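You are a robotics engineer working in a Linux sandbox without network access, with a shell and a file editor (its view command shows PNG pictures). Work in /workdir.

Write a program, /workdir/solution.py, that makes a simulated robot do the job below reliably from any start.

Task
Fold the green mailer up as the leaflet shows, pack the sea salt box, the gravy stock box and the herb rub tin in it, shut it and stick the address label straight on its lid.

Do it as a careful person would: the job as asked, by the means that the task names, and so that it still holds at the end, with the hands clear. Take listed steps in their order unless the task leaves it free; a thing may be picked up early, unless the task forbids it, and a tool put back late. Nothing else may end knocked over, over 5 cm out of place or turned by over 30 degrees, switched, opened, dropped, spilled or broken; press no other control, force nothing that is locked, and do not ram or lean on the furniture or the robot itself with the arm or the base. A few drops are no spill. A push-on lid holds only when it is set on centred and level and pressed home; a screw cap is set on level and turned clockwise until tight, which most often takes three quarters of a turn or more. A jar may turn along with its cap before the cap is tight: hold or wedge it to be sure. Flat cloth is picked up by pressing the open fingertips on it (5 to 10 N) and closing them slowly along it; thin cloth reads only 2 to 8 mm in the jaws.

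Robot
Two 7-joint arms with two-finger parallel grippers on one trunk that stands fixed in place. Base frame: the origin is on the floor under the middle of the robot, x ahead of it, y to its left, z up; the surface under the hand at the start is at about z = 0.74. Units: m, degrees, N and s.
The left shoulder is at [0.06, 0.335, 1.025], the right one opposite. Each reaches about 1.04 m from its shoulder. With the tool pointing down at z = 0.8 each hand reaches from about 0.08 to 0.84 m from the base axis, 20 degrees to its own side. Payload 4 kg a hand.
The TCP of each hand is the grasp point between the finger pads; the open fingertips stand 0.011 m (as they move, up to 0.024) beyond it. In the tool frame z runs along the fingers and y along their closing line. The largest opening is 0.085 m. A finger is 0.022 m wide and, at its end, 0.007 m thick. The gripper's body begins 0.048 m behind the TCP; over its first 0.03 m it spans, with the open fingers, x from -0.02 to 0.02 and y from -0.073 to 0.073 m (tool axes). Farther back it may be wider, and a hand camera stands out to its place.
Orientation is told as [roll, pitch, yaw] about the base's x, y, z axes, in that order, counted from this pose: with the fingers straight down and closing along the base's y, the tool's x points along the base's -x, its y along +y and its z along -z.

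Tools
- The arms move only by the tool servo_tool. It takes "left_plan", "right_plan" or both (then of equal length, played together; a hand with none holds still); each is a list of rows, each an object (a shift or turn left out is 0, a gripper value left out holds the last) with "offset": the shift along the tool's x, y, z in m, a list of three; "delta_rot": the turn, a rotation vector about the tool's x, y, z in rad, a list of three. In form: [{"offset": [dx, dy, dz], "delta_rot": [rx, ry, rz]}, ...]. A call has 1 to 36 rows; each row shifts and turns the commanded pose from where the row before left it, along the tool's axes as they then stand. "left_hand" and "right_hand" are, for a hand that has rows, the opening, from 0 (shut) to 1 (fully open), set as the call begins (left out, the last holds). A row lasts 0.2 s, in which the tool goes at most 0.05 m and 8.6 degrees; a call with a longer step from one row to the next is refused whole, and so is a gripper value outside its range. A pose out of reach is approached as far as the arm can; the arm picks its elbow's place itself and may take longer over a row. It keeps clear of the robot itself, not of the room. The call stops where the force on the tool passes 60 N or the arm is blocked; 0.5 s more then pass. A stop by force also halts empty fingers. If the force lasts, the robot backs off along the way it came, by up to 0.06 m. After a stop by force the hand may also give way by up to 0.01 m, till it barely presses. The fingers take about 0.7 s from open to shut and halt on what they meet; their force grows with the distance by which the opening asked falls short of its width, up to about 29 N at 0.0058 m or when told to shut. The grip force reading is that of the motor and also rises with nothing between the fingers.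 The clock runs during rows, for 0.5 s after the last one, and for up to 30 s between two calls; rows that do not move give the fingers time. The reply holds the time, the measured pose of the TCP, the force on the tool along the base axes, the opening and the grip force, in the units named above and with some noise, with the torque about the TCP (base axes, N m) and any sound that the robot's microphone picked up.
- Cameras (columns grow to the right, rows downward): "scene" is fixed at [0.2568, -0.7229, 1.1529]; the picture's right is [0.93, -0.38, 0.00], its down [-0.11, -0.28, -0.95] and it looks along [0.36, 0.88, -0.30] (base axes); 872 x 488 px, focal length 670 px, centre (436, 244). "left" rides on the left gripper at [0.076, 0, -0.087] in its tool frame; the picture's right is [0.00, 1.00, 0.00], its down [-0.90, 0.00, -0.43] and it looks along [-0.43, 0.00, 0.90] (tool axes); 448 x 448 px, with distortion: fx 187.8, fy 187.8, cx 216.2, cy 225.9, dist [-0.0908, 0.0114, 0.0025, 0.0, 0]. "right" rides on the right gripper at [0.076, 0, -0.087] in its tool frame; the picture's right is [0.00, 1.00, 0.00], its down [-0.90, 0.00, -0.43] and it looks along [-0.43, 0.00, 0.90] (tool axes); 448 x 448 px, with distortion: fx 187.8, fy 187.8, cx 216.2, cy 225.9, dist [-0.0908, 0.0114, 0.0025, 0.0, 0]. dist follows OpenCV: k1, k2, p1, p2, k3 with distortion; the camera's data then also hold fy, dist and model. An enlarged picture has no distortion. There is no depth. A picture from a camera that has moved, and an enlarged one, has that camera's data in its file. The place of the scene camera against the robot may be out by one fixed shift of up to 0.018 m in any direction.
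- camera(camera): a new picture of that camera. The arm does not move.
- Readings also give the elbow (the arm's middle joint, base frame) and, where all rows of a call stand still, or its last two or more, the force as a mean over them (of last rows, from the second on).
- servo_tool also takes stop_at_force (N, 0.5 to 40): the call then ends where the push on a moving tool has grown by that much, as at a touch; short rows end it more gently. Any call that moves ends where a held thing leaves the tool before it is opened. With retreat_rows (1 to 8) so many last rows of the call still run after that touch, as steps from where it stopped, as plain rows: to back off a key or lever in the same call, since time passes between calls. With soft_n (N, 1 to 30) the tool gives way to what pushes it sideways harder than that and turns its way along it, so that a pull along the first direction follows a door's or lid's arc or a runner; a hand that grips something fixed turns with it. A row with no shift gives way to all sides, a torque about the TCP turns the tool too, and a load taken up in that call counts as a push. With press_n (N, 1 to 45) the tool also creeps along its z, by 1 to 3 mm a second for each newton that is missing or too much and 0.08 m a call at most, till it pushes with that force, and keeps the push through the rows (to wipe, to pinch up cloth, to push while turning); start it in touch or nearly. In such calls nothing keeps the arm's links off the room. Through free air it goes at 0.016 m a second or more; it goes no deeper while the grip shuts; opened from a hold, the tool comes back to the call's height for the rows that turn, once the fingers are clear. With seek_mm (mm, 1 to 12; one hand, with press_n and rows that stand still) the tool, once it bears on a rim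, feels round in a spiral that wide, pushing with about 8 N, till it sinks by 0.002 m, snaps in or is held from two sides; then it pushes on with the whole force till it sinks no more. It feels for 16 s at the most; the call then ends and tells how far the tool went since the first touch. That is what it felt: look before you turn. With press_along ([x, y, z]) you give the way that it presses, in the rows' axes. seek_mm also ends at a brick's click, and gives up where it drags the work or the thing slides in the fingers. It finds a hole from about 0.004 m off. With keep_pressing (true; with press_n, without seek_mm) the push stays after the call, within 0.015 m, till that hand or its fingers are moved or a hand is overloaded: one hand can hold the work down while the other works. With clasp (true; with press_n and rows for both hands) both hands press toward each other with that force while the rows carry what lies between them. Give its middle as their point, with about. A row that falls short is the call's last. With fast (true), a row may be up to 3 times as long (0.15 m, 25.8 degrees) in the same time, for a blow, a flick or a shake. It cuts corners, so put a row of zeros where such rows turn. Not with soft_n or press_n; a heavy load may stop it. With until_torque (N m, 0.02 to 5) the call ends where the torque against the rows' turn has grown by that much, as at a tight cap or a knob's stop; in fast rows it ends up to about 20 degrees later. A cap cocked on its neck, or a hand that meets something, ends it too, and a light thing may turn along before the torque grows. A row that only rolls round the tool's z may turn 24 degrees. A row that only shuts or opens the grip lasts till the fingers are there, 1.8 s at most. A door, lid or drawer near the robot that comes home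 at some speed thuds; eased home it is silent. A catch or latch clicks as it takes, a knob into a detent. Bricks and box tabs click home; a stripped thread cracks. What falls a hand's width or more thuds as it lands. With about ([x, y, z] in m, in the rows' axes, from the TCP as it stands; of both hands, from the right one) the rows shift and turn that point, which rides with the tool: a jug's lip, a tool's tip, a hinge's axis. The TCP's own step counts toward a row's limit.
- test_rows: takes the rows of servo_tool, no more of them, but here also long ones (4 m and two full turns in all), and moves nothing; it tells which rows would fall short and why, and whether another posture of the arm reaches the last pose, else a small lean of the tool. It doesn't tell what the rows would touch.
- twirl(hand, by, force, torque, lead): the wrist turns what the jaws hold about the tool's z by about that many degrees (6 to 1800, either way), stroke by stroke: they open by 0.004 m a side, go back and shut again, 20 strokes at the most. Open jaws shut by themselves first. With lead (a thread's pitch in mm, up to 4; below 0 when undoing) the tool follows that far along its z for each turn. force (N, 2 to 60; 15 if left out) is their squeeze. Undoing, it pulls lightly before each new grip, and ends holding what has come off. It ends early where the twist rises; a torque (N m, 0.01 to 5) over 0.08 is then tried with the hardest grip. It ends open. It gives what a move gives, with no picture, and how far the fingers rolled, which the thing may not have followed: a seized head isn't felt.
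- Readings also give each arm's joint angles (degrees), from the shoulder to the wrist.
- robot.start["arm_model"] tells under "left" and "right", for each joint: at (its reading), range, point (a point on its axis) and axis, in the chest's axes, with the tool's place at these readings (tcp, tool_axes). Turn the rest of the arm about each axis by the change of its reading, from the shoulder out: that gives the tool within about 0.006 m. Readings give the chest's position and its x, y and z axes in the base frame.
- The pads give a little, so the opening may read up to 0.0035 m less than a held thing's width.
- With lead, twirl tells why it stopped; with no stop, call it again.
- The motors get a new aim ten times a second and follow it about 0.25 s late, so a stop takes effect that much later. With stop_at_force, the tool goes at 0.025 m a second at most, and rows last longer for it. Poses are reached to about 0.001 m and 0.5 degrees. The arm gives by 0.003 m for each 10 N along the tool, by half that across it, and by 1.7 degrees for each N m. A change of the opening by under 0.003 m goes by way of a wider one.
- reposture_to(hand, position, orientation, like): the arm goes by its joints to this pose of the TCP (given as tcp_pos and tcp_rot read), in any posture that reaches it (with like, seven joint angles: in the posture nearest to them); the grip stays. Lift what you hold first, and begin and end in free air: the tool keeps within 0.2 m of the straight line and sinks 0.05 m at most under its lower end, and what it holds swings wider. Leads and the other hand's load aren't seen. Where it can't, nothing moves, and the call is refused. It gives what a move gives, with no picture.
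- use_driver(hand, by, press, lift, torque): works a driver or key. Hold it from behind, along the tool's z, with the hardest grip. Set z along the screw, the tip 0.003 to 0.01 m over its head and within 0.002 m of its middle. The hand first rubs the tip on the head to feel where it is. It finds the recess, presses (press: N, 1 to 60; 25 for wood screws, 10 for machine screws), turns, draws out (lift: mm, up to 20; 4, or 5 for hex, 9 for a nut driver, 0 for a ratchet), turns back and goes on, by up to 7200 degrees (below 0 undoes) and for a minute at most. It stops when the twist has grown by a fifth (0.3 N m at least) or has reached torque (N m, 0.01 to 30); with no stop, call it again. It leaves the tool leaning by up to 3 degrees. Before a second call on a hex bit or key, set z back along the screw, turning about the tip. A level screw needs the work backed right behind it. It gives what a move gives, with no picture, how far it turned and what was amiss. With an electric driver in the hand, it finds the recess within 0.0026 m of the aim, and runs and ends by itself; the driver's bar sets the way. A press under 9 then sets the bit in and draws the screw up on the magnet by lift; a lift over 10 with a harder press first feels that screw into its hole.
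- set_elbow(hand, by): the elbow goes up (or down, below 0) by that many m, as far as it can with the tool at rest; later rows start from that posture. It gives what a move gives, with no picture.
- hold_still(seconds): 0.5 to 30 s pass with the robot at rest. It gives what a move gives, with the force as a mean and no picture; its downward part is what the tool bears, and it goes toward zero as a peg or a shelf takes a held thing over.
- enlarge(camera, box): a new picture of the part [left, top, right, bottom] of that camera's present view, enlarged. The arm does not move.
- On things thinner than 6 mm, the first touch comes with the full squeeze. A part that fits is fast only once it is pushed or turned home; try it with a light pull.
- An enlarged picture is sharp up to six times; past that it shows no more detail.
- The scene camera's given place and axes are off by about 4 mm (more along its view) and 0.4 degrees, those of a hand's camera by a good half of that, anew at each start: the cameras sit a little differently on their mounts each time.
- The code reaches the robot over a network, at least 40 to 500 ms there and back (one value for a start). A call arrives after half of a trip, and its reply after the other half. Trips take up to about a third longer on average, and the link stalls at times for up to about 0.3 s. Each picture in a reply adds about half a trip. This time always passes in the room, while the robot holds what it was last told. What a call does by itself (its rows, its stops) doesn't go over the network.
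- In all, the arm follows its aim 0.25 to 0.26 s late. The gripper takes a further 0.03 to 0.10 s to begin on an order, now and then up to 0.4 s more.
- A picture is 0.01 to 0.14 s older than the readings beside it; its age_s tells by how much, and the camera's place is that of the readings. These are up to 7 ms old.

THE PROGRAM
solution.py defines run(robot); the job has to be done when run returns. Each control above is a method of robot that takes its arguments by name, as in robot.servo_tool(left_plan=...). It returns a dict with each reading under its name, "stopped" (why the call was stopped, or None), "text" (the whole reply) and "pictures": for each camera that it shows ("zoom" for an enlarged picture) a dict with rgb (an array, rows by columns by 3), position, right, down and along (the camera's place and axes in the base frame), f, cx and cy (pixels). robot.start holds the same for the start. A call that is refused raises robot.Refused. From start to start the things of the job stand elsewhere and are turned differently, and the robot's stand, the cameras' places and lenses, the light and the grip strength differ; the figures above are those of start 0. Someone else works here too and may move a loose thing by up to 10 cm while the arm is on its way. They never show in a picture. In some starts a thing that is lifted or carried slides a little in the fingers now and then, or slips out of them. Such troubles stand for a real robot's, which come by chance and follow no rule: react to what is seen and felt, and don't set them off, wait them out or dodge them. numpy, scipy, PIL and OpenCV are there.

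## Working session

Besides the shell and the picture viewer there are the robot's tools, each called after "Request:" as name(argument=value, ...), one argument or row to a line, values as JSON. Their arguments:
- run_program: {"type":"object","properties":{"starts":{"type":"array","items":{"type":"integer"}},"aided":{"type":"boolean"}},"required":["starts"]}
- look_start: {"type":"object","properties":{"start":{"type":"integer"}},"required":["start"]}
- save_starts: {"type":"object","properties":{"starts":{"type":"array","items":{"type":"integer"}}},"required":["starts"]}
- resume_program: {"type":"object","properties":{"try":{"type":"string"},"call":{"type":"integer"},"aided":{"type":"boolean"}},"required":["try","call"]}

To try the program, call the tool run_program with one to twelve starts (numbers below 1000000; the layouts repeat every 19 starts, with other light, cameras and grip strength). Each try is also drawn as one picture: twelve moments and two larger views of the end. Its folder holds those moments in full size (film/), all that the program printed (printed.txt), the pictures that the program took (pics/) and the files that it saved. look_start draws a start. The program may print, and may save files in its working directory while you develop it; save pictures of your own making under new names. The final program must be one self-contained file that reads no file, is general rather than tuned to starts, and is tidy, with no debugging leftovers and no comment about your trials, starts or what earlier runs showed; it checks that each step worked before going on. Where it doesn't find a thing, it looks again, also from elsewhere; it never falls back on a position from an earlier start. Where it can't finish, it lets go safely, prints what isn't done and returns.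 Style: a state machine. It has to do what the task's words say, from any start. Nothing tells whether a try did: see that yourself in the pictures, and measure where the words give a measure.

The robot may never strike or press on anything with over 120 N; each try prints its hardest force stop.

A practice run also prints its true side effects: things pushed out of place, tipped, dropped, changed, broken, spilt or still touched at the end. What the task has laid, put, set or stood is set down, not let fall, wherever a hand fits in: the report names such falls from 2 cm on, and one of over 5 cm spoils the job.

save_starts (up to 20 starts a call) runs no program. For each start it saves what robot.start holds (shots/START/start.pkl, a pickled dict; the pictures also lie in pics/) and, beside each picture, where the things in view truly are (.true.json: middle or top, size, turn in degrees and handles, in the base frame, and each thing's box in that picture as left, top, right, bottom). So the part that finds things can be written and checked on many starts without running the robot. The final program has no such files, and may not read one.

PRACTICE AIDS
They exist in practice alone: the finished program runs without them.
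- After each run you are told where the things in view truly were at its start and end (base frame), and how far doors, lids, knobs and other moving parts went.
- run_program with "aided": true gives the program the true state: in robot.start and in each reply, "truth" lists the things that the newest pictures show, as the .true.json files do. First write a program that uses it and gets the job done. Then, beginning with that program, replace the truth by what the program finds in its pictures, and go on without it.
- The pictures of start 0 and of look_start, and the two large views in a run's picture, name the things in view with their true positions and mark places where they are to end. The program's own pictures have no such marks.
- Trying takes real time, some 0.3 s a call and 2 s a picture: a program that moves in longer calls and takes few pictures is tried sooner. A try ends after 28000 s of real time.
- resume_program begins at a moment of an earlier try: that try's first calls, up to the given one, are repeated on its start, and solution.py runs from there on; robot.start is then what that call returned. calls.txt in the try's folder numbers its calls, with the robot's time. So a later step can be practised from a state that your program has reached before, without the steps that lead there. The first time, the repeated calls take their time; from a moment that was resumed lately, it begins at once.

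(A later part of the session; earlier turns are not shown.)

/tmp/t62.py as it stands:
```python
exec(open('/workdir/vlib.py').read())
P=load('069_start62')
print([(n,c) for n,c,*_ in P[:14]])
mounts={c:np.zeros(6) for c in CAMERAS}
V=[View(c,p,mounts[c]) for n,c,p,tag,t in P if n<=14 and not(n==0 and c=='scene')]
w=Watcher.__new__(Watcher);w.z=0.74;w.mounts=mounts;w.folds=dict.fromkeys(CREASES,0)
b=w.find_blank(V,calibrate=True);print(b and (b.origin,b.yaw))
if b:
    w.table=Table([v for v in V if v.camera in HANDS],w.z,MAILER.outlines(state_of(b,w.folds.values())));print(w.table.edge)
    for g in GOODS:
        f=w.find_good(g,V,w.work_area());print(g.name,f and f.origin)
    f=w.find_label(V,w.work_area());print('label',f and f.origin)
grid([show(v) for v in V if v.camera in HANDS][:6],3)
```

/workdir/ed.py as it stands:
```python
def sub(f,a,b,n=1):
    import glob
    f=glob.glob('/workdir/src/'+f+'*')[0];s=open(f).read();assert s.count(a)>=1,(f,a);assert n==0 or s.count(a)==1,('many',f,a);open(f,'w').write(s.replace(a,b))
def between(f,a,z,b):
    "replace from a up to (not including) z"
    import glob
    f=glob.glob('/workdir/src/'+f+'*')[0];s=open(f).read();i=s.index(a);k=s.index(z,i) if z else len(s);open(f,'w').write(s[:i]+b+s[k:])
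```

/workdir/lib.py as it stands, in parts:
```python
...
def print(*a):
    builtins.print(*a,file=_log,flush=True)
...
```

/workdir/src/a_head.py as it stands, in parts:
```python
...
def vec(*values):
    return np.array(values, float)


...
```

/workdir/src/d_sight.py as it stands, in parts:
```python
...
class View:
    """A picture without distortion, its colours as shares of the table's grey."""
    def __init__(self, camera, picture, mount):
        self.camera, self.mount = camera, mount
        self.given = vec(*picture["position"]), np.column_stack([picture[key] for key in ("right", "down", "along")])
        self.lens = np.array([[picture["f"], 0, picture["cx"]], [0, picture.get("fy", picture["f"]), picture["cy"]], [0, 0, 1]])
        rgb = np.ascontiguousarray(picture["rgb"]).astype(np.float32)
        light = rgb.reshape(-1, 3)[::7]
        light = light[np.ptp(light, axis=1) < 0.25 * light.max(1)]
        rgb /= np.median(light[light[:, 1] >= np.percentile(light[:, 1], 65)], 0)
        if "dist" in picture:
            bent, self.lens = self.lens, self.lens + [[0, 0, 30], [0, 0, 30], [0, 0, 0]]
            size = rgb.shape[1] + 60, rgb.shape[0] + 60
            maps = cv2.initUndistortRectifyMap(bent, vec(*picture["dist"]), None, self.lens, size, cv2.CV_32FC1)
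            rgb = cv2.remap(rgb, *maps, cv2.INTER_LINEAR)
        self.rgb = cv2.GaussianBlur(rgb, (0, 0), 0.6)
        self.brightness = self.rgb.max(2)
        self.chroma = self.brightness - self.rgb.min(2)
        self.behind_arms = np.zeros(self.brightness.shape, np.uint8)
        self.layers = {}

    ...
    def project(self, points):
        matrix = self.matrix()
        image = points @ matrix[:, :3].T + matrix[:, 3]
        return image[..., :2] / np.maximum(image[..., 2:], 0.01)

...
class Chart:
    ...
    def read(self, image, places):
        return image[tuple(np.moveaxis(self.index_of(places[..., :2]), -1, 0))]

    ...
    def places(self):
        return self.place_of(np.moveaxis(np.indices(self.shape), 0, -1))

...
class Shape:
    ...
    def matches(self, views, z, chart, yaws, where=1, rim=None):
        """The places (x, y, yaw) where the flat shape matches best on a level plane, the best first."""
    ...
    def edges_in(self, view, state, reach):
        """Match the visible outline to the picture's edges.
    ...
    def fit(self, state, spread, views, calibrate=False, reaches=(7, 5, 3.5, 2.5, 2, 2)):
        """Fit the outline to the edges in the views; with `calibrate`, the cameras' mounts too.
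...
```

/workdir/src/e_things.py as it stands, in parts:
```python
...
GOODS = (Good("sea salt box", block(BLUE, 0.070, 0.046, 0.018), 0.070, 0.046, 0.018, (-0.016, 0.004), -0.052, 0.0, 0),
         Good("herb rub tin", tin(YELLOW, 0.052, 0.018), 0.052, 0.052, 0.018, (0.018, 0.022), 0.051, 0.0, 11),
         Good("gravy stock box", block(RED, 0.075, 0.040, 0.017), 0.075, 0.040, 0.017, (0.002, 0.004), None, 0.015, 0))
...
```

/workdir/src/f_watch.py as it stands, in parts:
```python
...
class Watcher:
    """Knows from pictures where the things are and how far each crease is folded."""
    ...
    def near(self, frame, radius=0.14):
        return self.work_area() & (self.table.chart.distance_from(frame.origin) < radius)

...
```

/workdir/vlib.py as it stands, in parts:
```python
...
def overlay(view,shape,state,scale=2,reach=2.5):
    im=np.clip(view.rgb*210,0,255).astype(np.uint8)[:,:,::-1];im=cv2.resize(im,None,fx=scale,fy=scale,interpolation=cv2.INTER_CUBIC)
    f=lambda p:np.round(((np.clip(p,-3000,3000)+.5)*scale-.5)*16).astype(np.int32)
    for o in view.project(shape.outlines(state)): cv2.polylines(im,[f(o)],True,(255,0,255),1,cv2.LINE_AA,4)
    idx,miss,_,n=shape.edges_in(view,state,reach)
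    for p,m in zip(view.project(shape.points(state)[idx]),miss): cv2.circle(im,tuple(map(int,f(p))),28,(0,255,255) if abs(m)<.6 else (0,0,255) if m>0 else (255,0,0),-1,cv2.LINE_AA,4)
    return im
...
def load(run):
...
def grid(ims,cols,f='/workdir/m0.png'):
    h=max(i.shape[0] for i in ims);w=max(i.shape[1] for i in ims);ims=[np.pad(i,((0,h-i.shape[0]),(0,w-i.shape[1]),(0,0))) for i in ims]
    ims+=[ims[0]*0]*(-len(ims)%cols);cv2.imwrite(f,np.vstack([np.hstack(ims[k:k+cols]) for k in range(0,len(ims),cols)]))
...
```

View /workdir/m0.png

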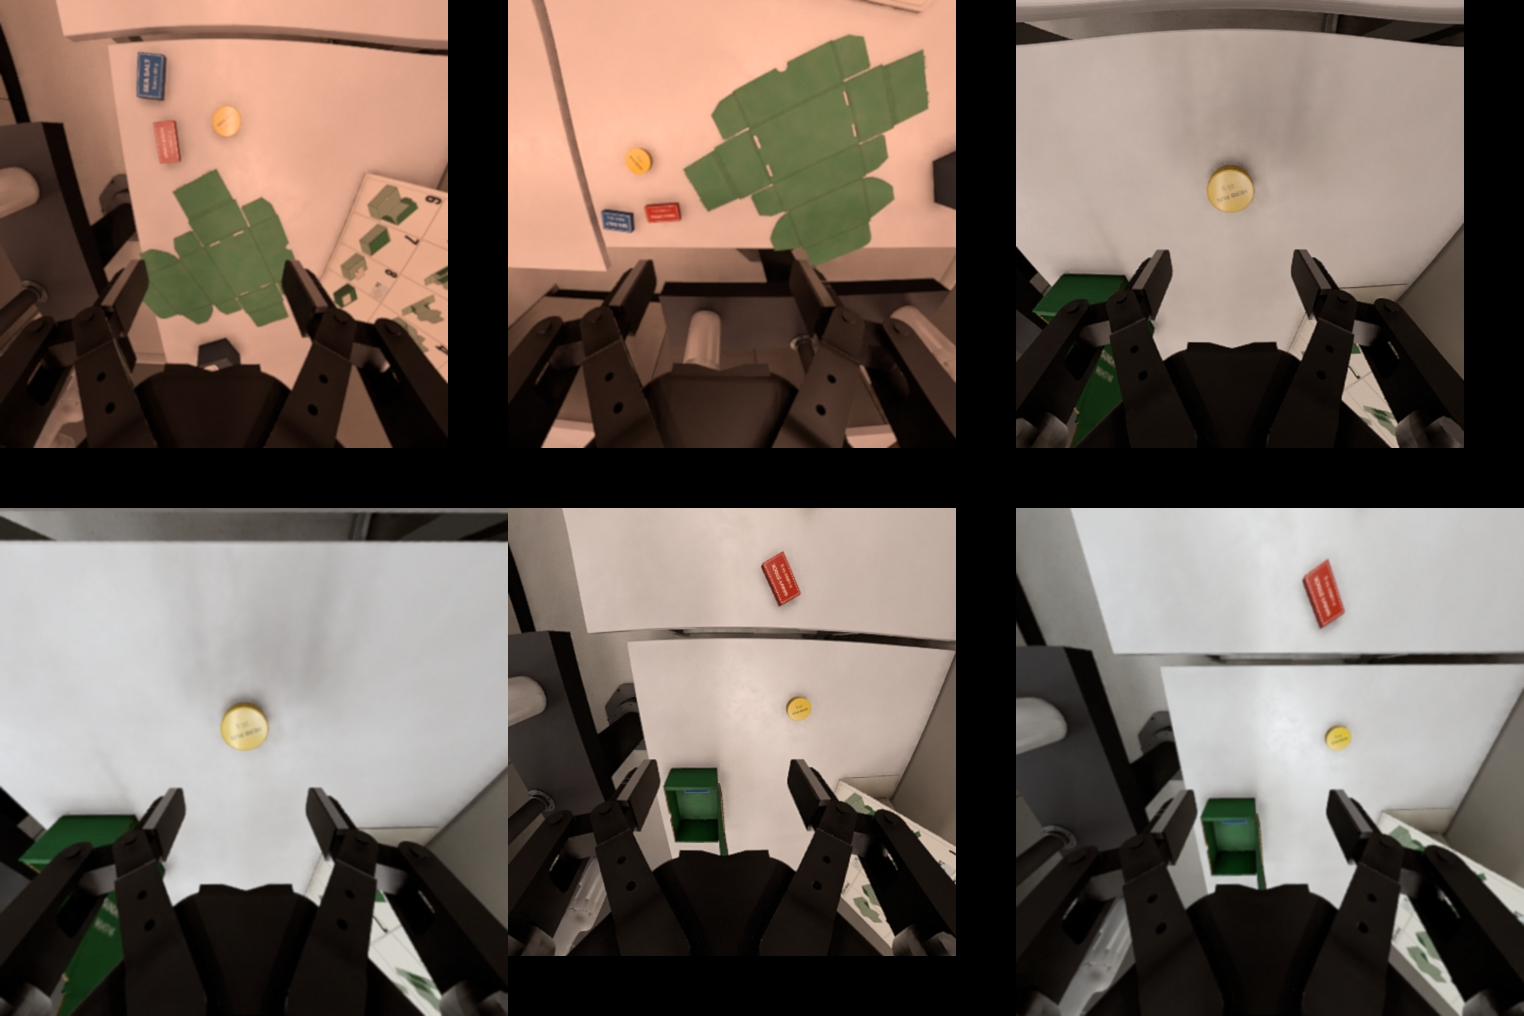

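```bash
cd /workdir && python3 - <<'E'
from ed import *
sub('d_','''        light = light[np.ptp(light, axis=1) < 0.25 * light.max(1)]
''','''        balanced = light / np.median(light[light.min(1) >= np.percentile(light.min(1), 95)], 0)
        light = light[np.ptp(balanced, axis=1) < 0.2 * balanced.max(1)]
''')
E
python3 /tmp/t62.py | tail -6; cat tgoods.py; cat > /tmp/t55.py <<'E'
exec(open('/workdir/vlib.py').read())
st=pickle.load(open('/workdir/runs/069_start55/state_277.pkl','rb'))
w=Watcher.__new__(Watcher);w.__dict__.update(st)
P=load('069_start55');V=[View(c,p,w.mounts[c]) for n,c,p,tag,t in P if n in(281,282)]
g=GOODS[1];pl=w.places[g.name];print(pl.origin,[v.camera for v in V])
ims=[]
for x,y,yaw in g.shape.matches(V[:1],w.z+.7*g.height,w.table.chart,[0],w.near(pl)):
    s,d,sh=g.shape.fit(vec(x,y,w.z,0),vec(.01,.01,0,0),V,reaches=(6,4,3,2.5,2,2));print(x,y,s,d,sh)
    for v in V: print(v.camera,[len(e) if hasattr(e,'__len__') else e for e in g.shape.edges_in(v,s,2)],g.shape.edges_in(v,s,2)[1].round(1))
s=vec(.685,.289,w.z,0)
for v in V:
    o=overlay(v,g.shape,s,6);c=(v.project(s[:3])*6).astype(int);ims.append(o[max(0,c[1]-220):c[1]+220,max(0,c[0]-220):c[0]+220])
grid(ims,2)
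E
python3 /tmp/t55.py
```

```text
(array([0.5854, 0.1102, 0.74  ]), np.float64(117.01709469408104))
[0.    0.322]
sea salt box [0.4062 0.5188 0.74  ]
herb rub tin [0.5391 0.4428 0.74  ]
gravy stock box [0.4257 0.4082 0.74  ]
label [ 0.4939 -0.2839  0.8157]
exec(open('/workdir/vlib.py').read())
for run in sorted(glob.glob(f'/workdir/runs/{sys.argv[1]}')):
    run=os.path.basename(run);D=load(run);fs=sorted(glob.glob(f'/workdir/runs/{run}/state_*.pkl'),key=os.path.getmtime)
    st=pickle.load(open(fs[-1],'rb'))
    if not st['table']: continue
    j=Job.__new__(Job);j.__dict__.update(st);o=[]
    for a,b in zip(D,D[1:]):
        if a[1]=='left' and b[1]=='scene' and b[0]==a[0]+1 and a[3].startswith(('pack','slide')):
            V=[View(x[1],x[2],j.mounts[x[1]]) for x in (a,b)]
            g=min([g for g in GOODS if g.name in a[4]],key=lambda g:np.linalg.norm(vec(*a[4][g.name]['centre'])-a[2]['position']-.17*vec(*a[2]['along'])));t=a[4][g.name]
            f=j.find_good(g,V,j.near(Frame(*t['centre'],0)))
            o.append(g.name[0]+(f"{np.linalg.norm(f.origin[:2]-t['centre'][:2])*1e3:.0f}" if f else '-'))
    print(run,*o)
[0.6858 0.2894 0.7396] ['left', 'scene']
0.688 0.28800000000000003 [0.6866 0.2897 0.7396 0.    ] [0.0002 0.0003 0.     0.    ] 0.445859872611465
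left [79, 79, 79, np.int64(80)] [ 0.5  0.6  1.   1.2  1.   0.7  0.2  0.5  0.   0.   0.1  0.   0.1  0.1  0.  -0.4 -0.2 -0.2 -0.5 -0.4 -0.3 -0.4 -0.1  0.   0.2  0.4 -0.6 -1.1  0.2  0.4  0.  -0.3 -1.5 -1.   1.   0.4 -0.5 -1.3 -1.5
 -1.5  1.  -1.5 -1.5 -1.5 -0.2 -1.  -1.  -0.3  0.2 -1.5 -1.4 -1.  -0.3  0.4  1.  -1.  -0.6 -0.5 -0.1  0.1  0.2  0.   0.   0.   0.1  0.1  0.1 -0.4  0.  -0.2 -0.2 -0.4 -0.5 -0.4 -0.3  0.  -0.1  0.4
  0.2]
scene [0, 0, 0, np.int64(77)] []
```

View /workdir/m0.png

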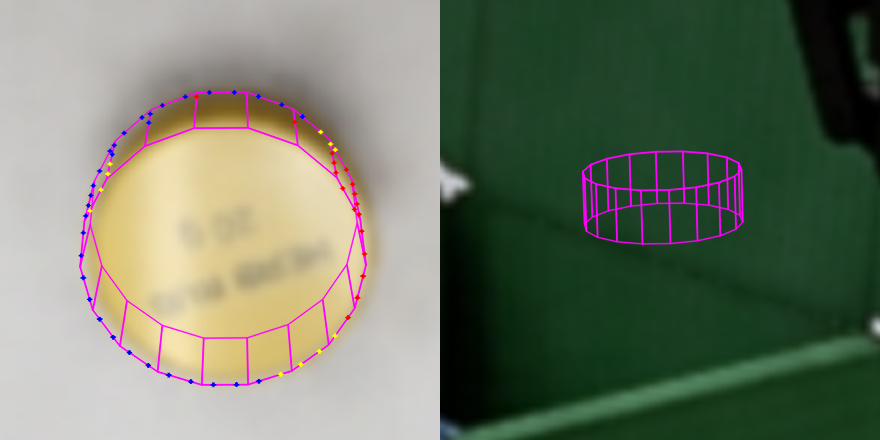

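```bash
cd /workdir; ls; wc -l src/*; cat exp.py; ls runs | tail -30
```

```text
__pycache__
bak
build.py
dev.py
dry.py
ed.py
exp.py
exp_hold.py
exp_label.py
geo0.py
ik.py
jstat.py
jumps.py
last.sh
lay.py
lib.py
m0.png
m1.png
mont.py
ortho.py
pics
runs
shots
solution.py
src
start0
tgoods.py
tloc.py
tr.py
vlib.py
    59 src/a_head.py
   241 src/b_arms.py
    35 src/c_box.py
   325 src/d_sight.py
    56 src/e_things.py
    60 src/e_v_table.py
   141 src/f_watch.py
   245 src/g_move.py
   364 src/h_fold.py
    70 src/i_pack.py
   182 src/j_shut.py
   195 src/k_label.py
   149 src/l_job.py
  2122 total

067_start29
067_start31
067_start33
067_start34
067_start35
067_start36
068_start21
068_start23
068_start24
068_start28
068_start30
068_start32
068_start37
068_start39
068_start45
068_start46
068_start58
068_start64
069_start41
069_start43
069_start48
069_start50
069_start52
069_start54
069_start55
069_start62
069_start65
069_start77
069_start84
069_start96
```

```bash
cd /workdir; cat src/f_watch*; cat src/k_label*
```

```text
# ---------------------------------------------------------------------------- keeping track

TABLE_HEIGHT = 0.74
BASE, TABLE_MIDDLE = Frame(0, 0, 0, 0), Frame(0.55, 0, TABLE_HEIGHT, 0)
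# Places of the fingertips from which the hands' cameras overlook the table, with the cameras' directions.
VANTAGES = [{"left": BASE.aim((*left, 1.03), camera), "right": BASE.aim((*right, 1.03), camera)}
            for left, right, camera in (((0.52, 0.34), (0.52, -0.04), 90), ((0.5, 0.27), (0.5, -0.15), 0),
                                        ((0.62, 0.4), (0.62, -0.35), 0), ((0.42, 0.2), (0.42, -0.3), 150))]
FACING_THE_ROBOT = range(-138, -41, 6)
GOOD_MATCH = 0.5


def frame_of(state):
    return Frame(*state[:3], wrap(state[3]))


def state_of(frame, angles=()):
    return vec(*frame.origin, frame.yaw, *angles)


class Watcher:
    """Knows from pictures where the things are and how far each crease is folded."""

    def __init__(self, robot):
        self.robot, self.arms = robot, Arms(robot)
        self.mounts = {camera: np.zeros(6) for camera in CAMERAS}
        self.failures = 0       # how often the present step has failed
        self.z = TABLE_HEIGHT
        self.table = self.box = self.label = None
        self.places = {}
        self.folds = dict.fromkeys(CREASES, 0.0)
        self.fold_spreads = dict.fromkeys(CREASES, 0.0)
        self.unfolded = {}      # the angles that creases had before the present step

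    def look(self, cameras=CAMERAS, at=None):
        """New views; an arm hides what is behind it if it is nearer than the frame `at`, by default the mailer."""
        views = []
        for camera in cameras:
            reply = self.arms.listen(self.robot.camera(camera=camera))
            views.append(View(camera, reply["pictures"][camera], self.mounts[camera]))
            for hand in set(HANDS) - {camera}:
                views[-1].mask(self.arms.balls(hand), (at or self.box or TABLE_MIDDLE).origin)
        return views

    def overlook(self, first=0):
        """Yields all views so far, from one more vantage each time."""
        views = []
        for vantage in VANTAGES[first:] + VANTAGES[:first]:
            self.arms.rise(HANDS, 1.03)
            self.arms.move({hand: [aim] for hand, aim in vantage.items()}, dict.fromkeys(HANDS, FULL_OPENING))
            views = views + self.look(HANDS if views else CAMERAS)
            yield views

    def find(self, shape, views, z, spread, yaws, where, plane=0.0, rim=None):
        """The frame of a rigid thing that lies at the height z, or None."""
        chart = self.table.chart
        overhead = [view for view in views if view.camera in HANDS]
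        for x, y, yaw in shape.matches(overhead, z + plane, chart, yaws, where, rim):
            state, doubt, share = shape.fit(vec(x, y, z, yaw, *spread[4:] * 0), spread, views, reaches=(6, 4, 3, 2.5, 2, 2))
            if share > GOOD_MATCH and max(doubt[:2]) < 0.003:
                return frame_of(state)
        return None

    def work_area(self):
        places = self.table.chart.places()
        return (self.table.inward(places) > 0) & (places[..., 0] < 1) & (np.abs(places[..., 1]) < 0.66)

    def find_good(self, good, views, where, z=None):
        round_one = good.length == good.width
        return self.find(good.shape, views, z or self.z, vec(0.01, 0.01, 0, 0 if round_one else 10),
                         [0] if round_one else range(0, 180, 10), where, 0.7 * good.height)

    def find_label(self, views, where):
        return self.find(LABEL, views, self.z + FEEDER_HEIGHT, vec(0.01, 0.01, 0.002, 6, 0, 0), FACING_THE_ROBOT, where, rim=DARK_RIM)

    def find_blank(self, views, calibrate=False):
        """The frame of the flat mailer, or None."""
        overhead = [view for view in views if view.camera in HANDS]
        flat = [0] * len(CREASES)
        for x, y, yaw in MAILER.matches(overhead, self.z + CARD, Chart(0.007), range(0, 360, 6)):
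            state, _, share = MAILER.fit(vec(x, y, self.z, yaw, *flat), vec(0.02, 0.02, 0, 5, *flat), views, calibrate, (12, 9, 7, 5, 3.5, 2.5, 2, 2, 2))
            if share > 0.7:
                return frame_of(state)
            if calibrate:
                for mount in self.mounts.values():
                    mount[:] = 0
        return None

    def near(self, frame, radius=0.14):
        return self.work_area() & (self.table.chart.distance_from(frame.origin) < radius)

    def feeder(self):
        """The outline of the feeder with the label that stands out over it."""
        return [self.label.to_base(FEEDER_TOP), self.label.to_base(LABEL.corners[0])]

    def expect(self, folds):
        """Note to what angle creases are about to be folded, and within how much."""
        for name, (angle, spread) in folds.items():
            self.unfolded.setdefault(name, self.folds[name])
            self.folds[name], self.fold_spreads[name] = angle, spread

    def locate(self, views=None, held=False):
        """Find the mailer again as it now stands; tells how far it was from where it had been."""
        views = views or self.look()
        free = vec(0.006, 0.006, 0, 2) * (0.02 if held else 1)
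        spread = vec(*free, *self.fold_spreads.values())
        rough = vec(*free, *[self.fold_spreads[name] * (name in self.unfolded) for name in CREASES])
        expected = state_of(self.box, self.folds.values())
        shifts = [(0, 0)] if held else [(0, 0), (0, 0)] + [(0.07 * cos(a), 0.07 * sin(a)) for a in range(0, 360, 60)]
        results = []
        for shift in shifts:
            state = expected.copy()
            state[:2] += shift
            if results:
                state = MAILER.fit_roughly(state, vec(0.03, 0.03, 0, 8, *[0] * len(CREASES)), views)
            for name, before in self.unfolded.items():
                low, high = sorted((before, self.folds[name]))
                state = MAILER.scan(state, 4 + CREASES.index(name), sweep(low - 10, high + 10, 8), views)
            results.append(MAILER.fit(MAILER.fit_roughly(state, rough, views), spread, views))
            if results[-1][2] > 0.6:
                break
        state, doubt, share = max(results, key=lambda result: result[2])
        state, doubt, share = self.checked(state, doubt, share, len(results))
        if share < GOOD_MATCH:
            raise Trouble("the mailer is not to be seen as it should be")
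        self.box, self.unfolded = frame_of(state), {}
        for name, angle, spread in zip(CREASES, state[4:], doubt[4:]):
            self.folds[name], self.fold_spreads[name] = angle, spread and min(np.hypot(spread, 4), 12)
        return np.linalg.norm(state[:2] - expected[:2]) + 0.003 * abs(wrap(state[3] - expected[3]))

    def fix(self, folds):
        """Note creases that are held at a known angle."""
        for name, angle in folds.items():
            self.folds[name], self.fold_spreads[name] = angle, 0
            self.unfolded.pop(name, None)

    def require(self, name, least, most=180):
        if not least <= self.folds[name] <= most:
            raise Trouble(f"the crease of the {name} stands at {self.folds[name]:.0f} degrees")


# ---------------------------------------------------------------------------- the label

LABEL_THIRD = 2 * LABEL_HALF / 3
LABEL_PLACE = vec(0.027, 0.003, 0.074)
LAYING_TILT = 22
# Where the label has to hang over its place, and how, for it to land there.
HANGING, HANGING_TURN, HANGING_SLOPES = (0.005, -0.002, 0.028), 2, (26, 10)
APPROACH = (0.05, -0.04, 0.03), (0, -0.025, 0)
LIFT = (-0.005, 0, 0.04), (0, -0.02, 0.1)


def label_hold(label, slant, offset=(0, 0, 0), tilt=0):
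    """The aim of a level hand that pinches the label's front right corner, which peels off most easily.

    The hand comes from the front at a slant of 0 and from the right at 90; `tilt` raises its side.
    """
    bend, pinch = vec(1, -1, 0) * LABEL_THIRD / 2, vec(0.026 + 0.004 * cos(slant), -0.037, 0)
    raised = turn(label.axes[:, 1], -tilt)
    axes = raised @ pose_of(label.aim((0, 0, 0), slant, 90 * vec(sin(slant), -cos(slant))))[1]
    tip = label.to_base(bend + offset) + raised @ label.axes @ (pinch - bend)
    return aim_of((tip - axes @ fingertips(), axes), fingertips())


def strain(aim):
    """By about how far the right arm would have to exceed its easy range for an aim."""
    wrist = wrist_of(aim)
    reach = np.linalg.norm(wrist - SHOULDER["right"])
    twist, bend = wrist_angles("right", aim)
    return max(reach - 0.7, 0.275 - reach, 0.22 - wrist[0], 0.002 * (twist - 145), 0.002 * (bend - 112))


def label_place(box):
    return Frame(*box.to_base(LABEL_PLACE), box.yaw)


class Labeller(Shutter):
    """Peels the label off its feeder and sticks it on the lid."""

    def __init__(self, robot):
        super().__init__(robot)
        self.slant, self.label_held = None, False

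    def label_plan(self):
        """A slant at which the right hand reaches both the label and the lid, and where the mailer has to be for it."""
        table, room, plans = self.table, self.table.room(self.feeder()), []
        peeling = {slant: max(strain(label_hold(self.label, slant, offset)) for offset in ((0, 0, 0), *APPROACH, *LIFT))
                   for slant in range(40, 86, 5)}
        slants = [slant for slant in peeling if peeling[slant] <= max(0, min(peeling.values()))]
        moves = product(np.arange(0, 0.2, 0.025), np.arange(-0.06, 0.13, 0.03), (0, 15, 30))
        for box in [self.box] + [Frame(*self.box.origin + (dx, dy, 0), WORK_YAW + turned) for dx, dy, turned in moves]:
            crowding = max(0.02 - table.chart.read(room, box.to_base(patch(-0.15, 0.15, -0.06, 0.06))).min(),
                           -table.inward(box.to_base(patch(-0.09, 0.09, -0.05, 0.05))).min())
            effort = np.linalg.norm(box.origin - self.box.origin) + 0.002 * abs(box.yaw - self.box.yaw)
            margin, effort = (0, 0) if box is self.box else (0.006, effort + 0.05)
            for slant in slants[-3:]:
                laying = max(strain(label_hold(label_place(box), slant, (0, 0, w), LAYING_TILT)) for w in (0, 0.09))
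                plans.append((50 * max(0, laying + margin, crowding + margin) + effort + 0.001 * abs(slant - 80), slant, box))
        return min(plans, key=lambda plan: plan[0])[1:]

    def label_at(self, frame, views, raised=(0, 0), spread=(0.003, 0.003, 0.001, 2, 0, 0)):
        """The label's state close to a frame, or None if it is not there."""
        state, _, share = LABEL.fit(state_of(frame, raised), vec(*spread), views)
        self.note(f"label {share:.2f} {mm(frame.to_local(state[:3]))} {state[3] - frame.yaw:.1f}", [])
        return state if share > GOOD_MATCH else None

    def sight_label(self, views):
        """Find the label on its feeder."""
        label = self.find_label(views, self.near(self.label))
        if not label:
            label = next(filter(None, (self.find_label(views, self.work_area()) for views in self.overlook())), None)
        self.seen(LABEL, label)
        if not label:
            raise Trouble("the label is not to be seen on its feeder")
        self.label = label

    def ready_box(self):
        """Slide the shut mailer to where the label can be laid on it."""
        for _ in range(4):
            views = next(self.overlook(1))
            self.locate(views)
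            self.sight_label(views)
            self.slant, goal = self.label_plan()
            if goal is self.box:
                return
            first, last = state_of(self.box), state_of(goal)
            self.slide([frame_of(first + (last - first) * share) for share in np.linspace(0, 1, 9)], HALF_LENGTH + HINGE_W, 0, 0.05)
        raise Trouble("the mailer could not be brought within reach of the label")

    def peel_label(self):
        arms = self.arms

        def at(offset=(0, 0, 0)):
            return label_hold(self.label, self.slant, offset)

        watching = BASE.aim(self.label.origin + (-0.04, 0.2, 0.12), 90, (0, 30))
        self.travel({"left": watching, "right": self.label.aim((0, -0.06, 0.08), self.slant)}, 0.2, dict.fromkeys(HANDS, FULL_OPENING))
        self.sight_label(self.look(at=self.label))
        arms.go("right", at((0.06, -0.06, 0.06)), *map(at, APPROACH), grip=0.016)
        state = self.label_at(self.label, self.look(("left", "scene"), self.label))
        if state is None or np.linalg.norm(state[:3] - self.label.origin) > 0.005:
            raise Trouble("the label has moved")
        arms.settle("right")
        arms.go("right", at(), step=0.015)
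        arms.stay("right", 4, grip=0.0)
        self.note("pinched")
        if arms.opening("right") > 0.003:
            raise Trouble("the fingers did not close on the label")
        arms.go("right", *[at((0, 0, 0.01))] * 3, step=0.002)
        self.note("lifted")
        if arms.force("right")[2] < -4:
            arms.go("right", at(), step=0.003)
            raise Trouble("the label does not peel off")
        arms.go("right", *map(at, LIFT), step=0.012)
        self.note("peeled")
        state = self.label_at(self.label, self.look(("left", "scene"), self.label))
        if state is not None and np.linalg.norm(state[:3] - self.label.origin) < 0.005:
            raise Trouble("the label is still on its feeder")
        self.label_held = True

    def return_label(self):
        """Lay the label back on its feeder."""
        self.arms.go("right", *[label_hold(self.label, self.slant, offset) for offset in (*LIFT[::-1], (0, 0, 0.003))], step=0.02)
        self.label_held = False

    def hanging_label(self, wanted):
        """The state of the label as it hangs from the hand over the lid."""
        views = self.look(("left", "scene"))
        spread, fits = vec(0.008, 0.008, 0.004, 6, 4, 4), []
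        for u, v, turned in product((0, -0.012, 0.012), (0, -0.012, 0.012), (0, -12, 12)):
            fits.append(LABEL.fit(vec(*wanted.to_base((u, v, 0)), wanted.yaw + turned, *HANGING_SLOPES), spread, views))
            if fits[-1][2] > 0.75:
                break
        state, _, share = max(fits, key=lambda fit: fit[2])
        self.hanging(state, share, wanted)
        if share < GOOD_MATCH:
            raise Trouble("the label is not seen hanging from the hand")
        return state

    def lay_label(self):
        arms = self.arms

        def at(w):
            return label_hold(laid, self.slant, (0, 0, w), LAYING_TILT)

        def pressing(u, v, w, lean=(-40, 10)):
            return place.aim((u, v, w), TO_BACK, lean)

        laid = place = label_place(self.box)
        aside = self.failures % 3
        arms.go("left", place.aim((-0.12, 0, 0.11 + 0.02 * aside), TO_LEFT - 20 * aside, (-15, 0)), grip=FULL_OPENING)
        arms.go("right", at(0.09))
        arms.settle("right")
        self.locate()
        laid = place = label_place(self.box)
        wanted = Frame(*place.to_base(HANGING), place.yaw + HANGING_TURN)
        for _ in range(3):
            arms.go("right", at(0.04), at(0.04), step=0.01)
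            state = self.hanging_label(wanted)
            off, turned = (wanted.origin - state[:3]) * (1, 1, 0), wrap(wanted.yaw - state[3], 90)
            laid = Frame(*laid.origin + off, laid.yaw + turned)
            if np.linalg.norm(off) < 0.004 and abs(turned) < 3:
                break
        arms.go("right", at(0.035))
        arms.go("right", at(0.003), at(0.003), step=0.008)
        self.note("laid")
        arms.go("left", pressing(-0.06, 0, 0.08), pressing(0, 0.003, 0.015), grip=0.0)
        arms.settle("left")
        arms.go("left", *[pressing(0, 0.003, -0.003)] * 2, step=0.005)
        self.bear_down("left", 10, 2000)
        arms.stay("right", 4, grip=0.008)
        self.label_held = False
        back = place.axes @ (1, -0.15, 0.22)
        arms.shift("right", 0.036 * back, step=0.004)
        self.note("let go")
        arms.shift("right", 0.05 * back + (0, 0, 0.07))
        arms.shift("left", vec(0, 0, 0.012), step=0.008)

    def press_label(self):
        """Press the label down all over and see that it lies straight on the lid."""
        arms, place = self.arms, label_place(self.box)
        spots = [(0, 0), (0, 1), (-1, 1), (-1, 0), (-1, -1), (0, -1), (1, -1), (1, 0), (1, 1)]
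        self.travel({"left": place.aim((0, 0, 0.02), TO_BACK)}, 0.1, {"left": 0.0})
        for u, v in LABEL_THIRD * np.array(spots):
            arms.go("left", *[place.aim((u, v, w), TO_BACK) for w in (0.012, -0.003, -0.003)], step=0.01)
            self.note("pressed", ["left"])
            arms.go("left", place.aim((u, v, 0.012), TO_BACK), step=0.01)
        views = next(self.overlook(1))
        self.locate(views)
        place = label_place(self.box)
        state, _, share = LABEL.fit(state_of(place, (0, 0)), vec(0.006, 0.006, 0.002, 4, 0, 0), views)
        self.final(state, share, place)
        if share < GOOD_MATCH or abs(state[3] - place.yaw) > 8:
            raise Trouble("the label is not seen lying straight on the lid")
```

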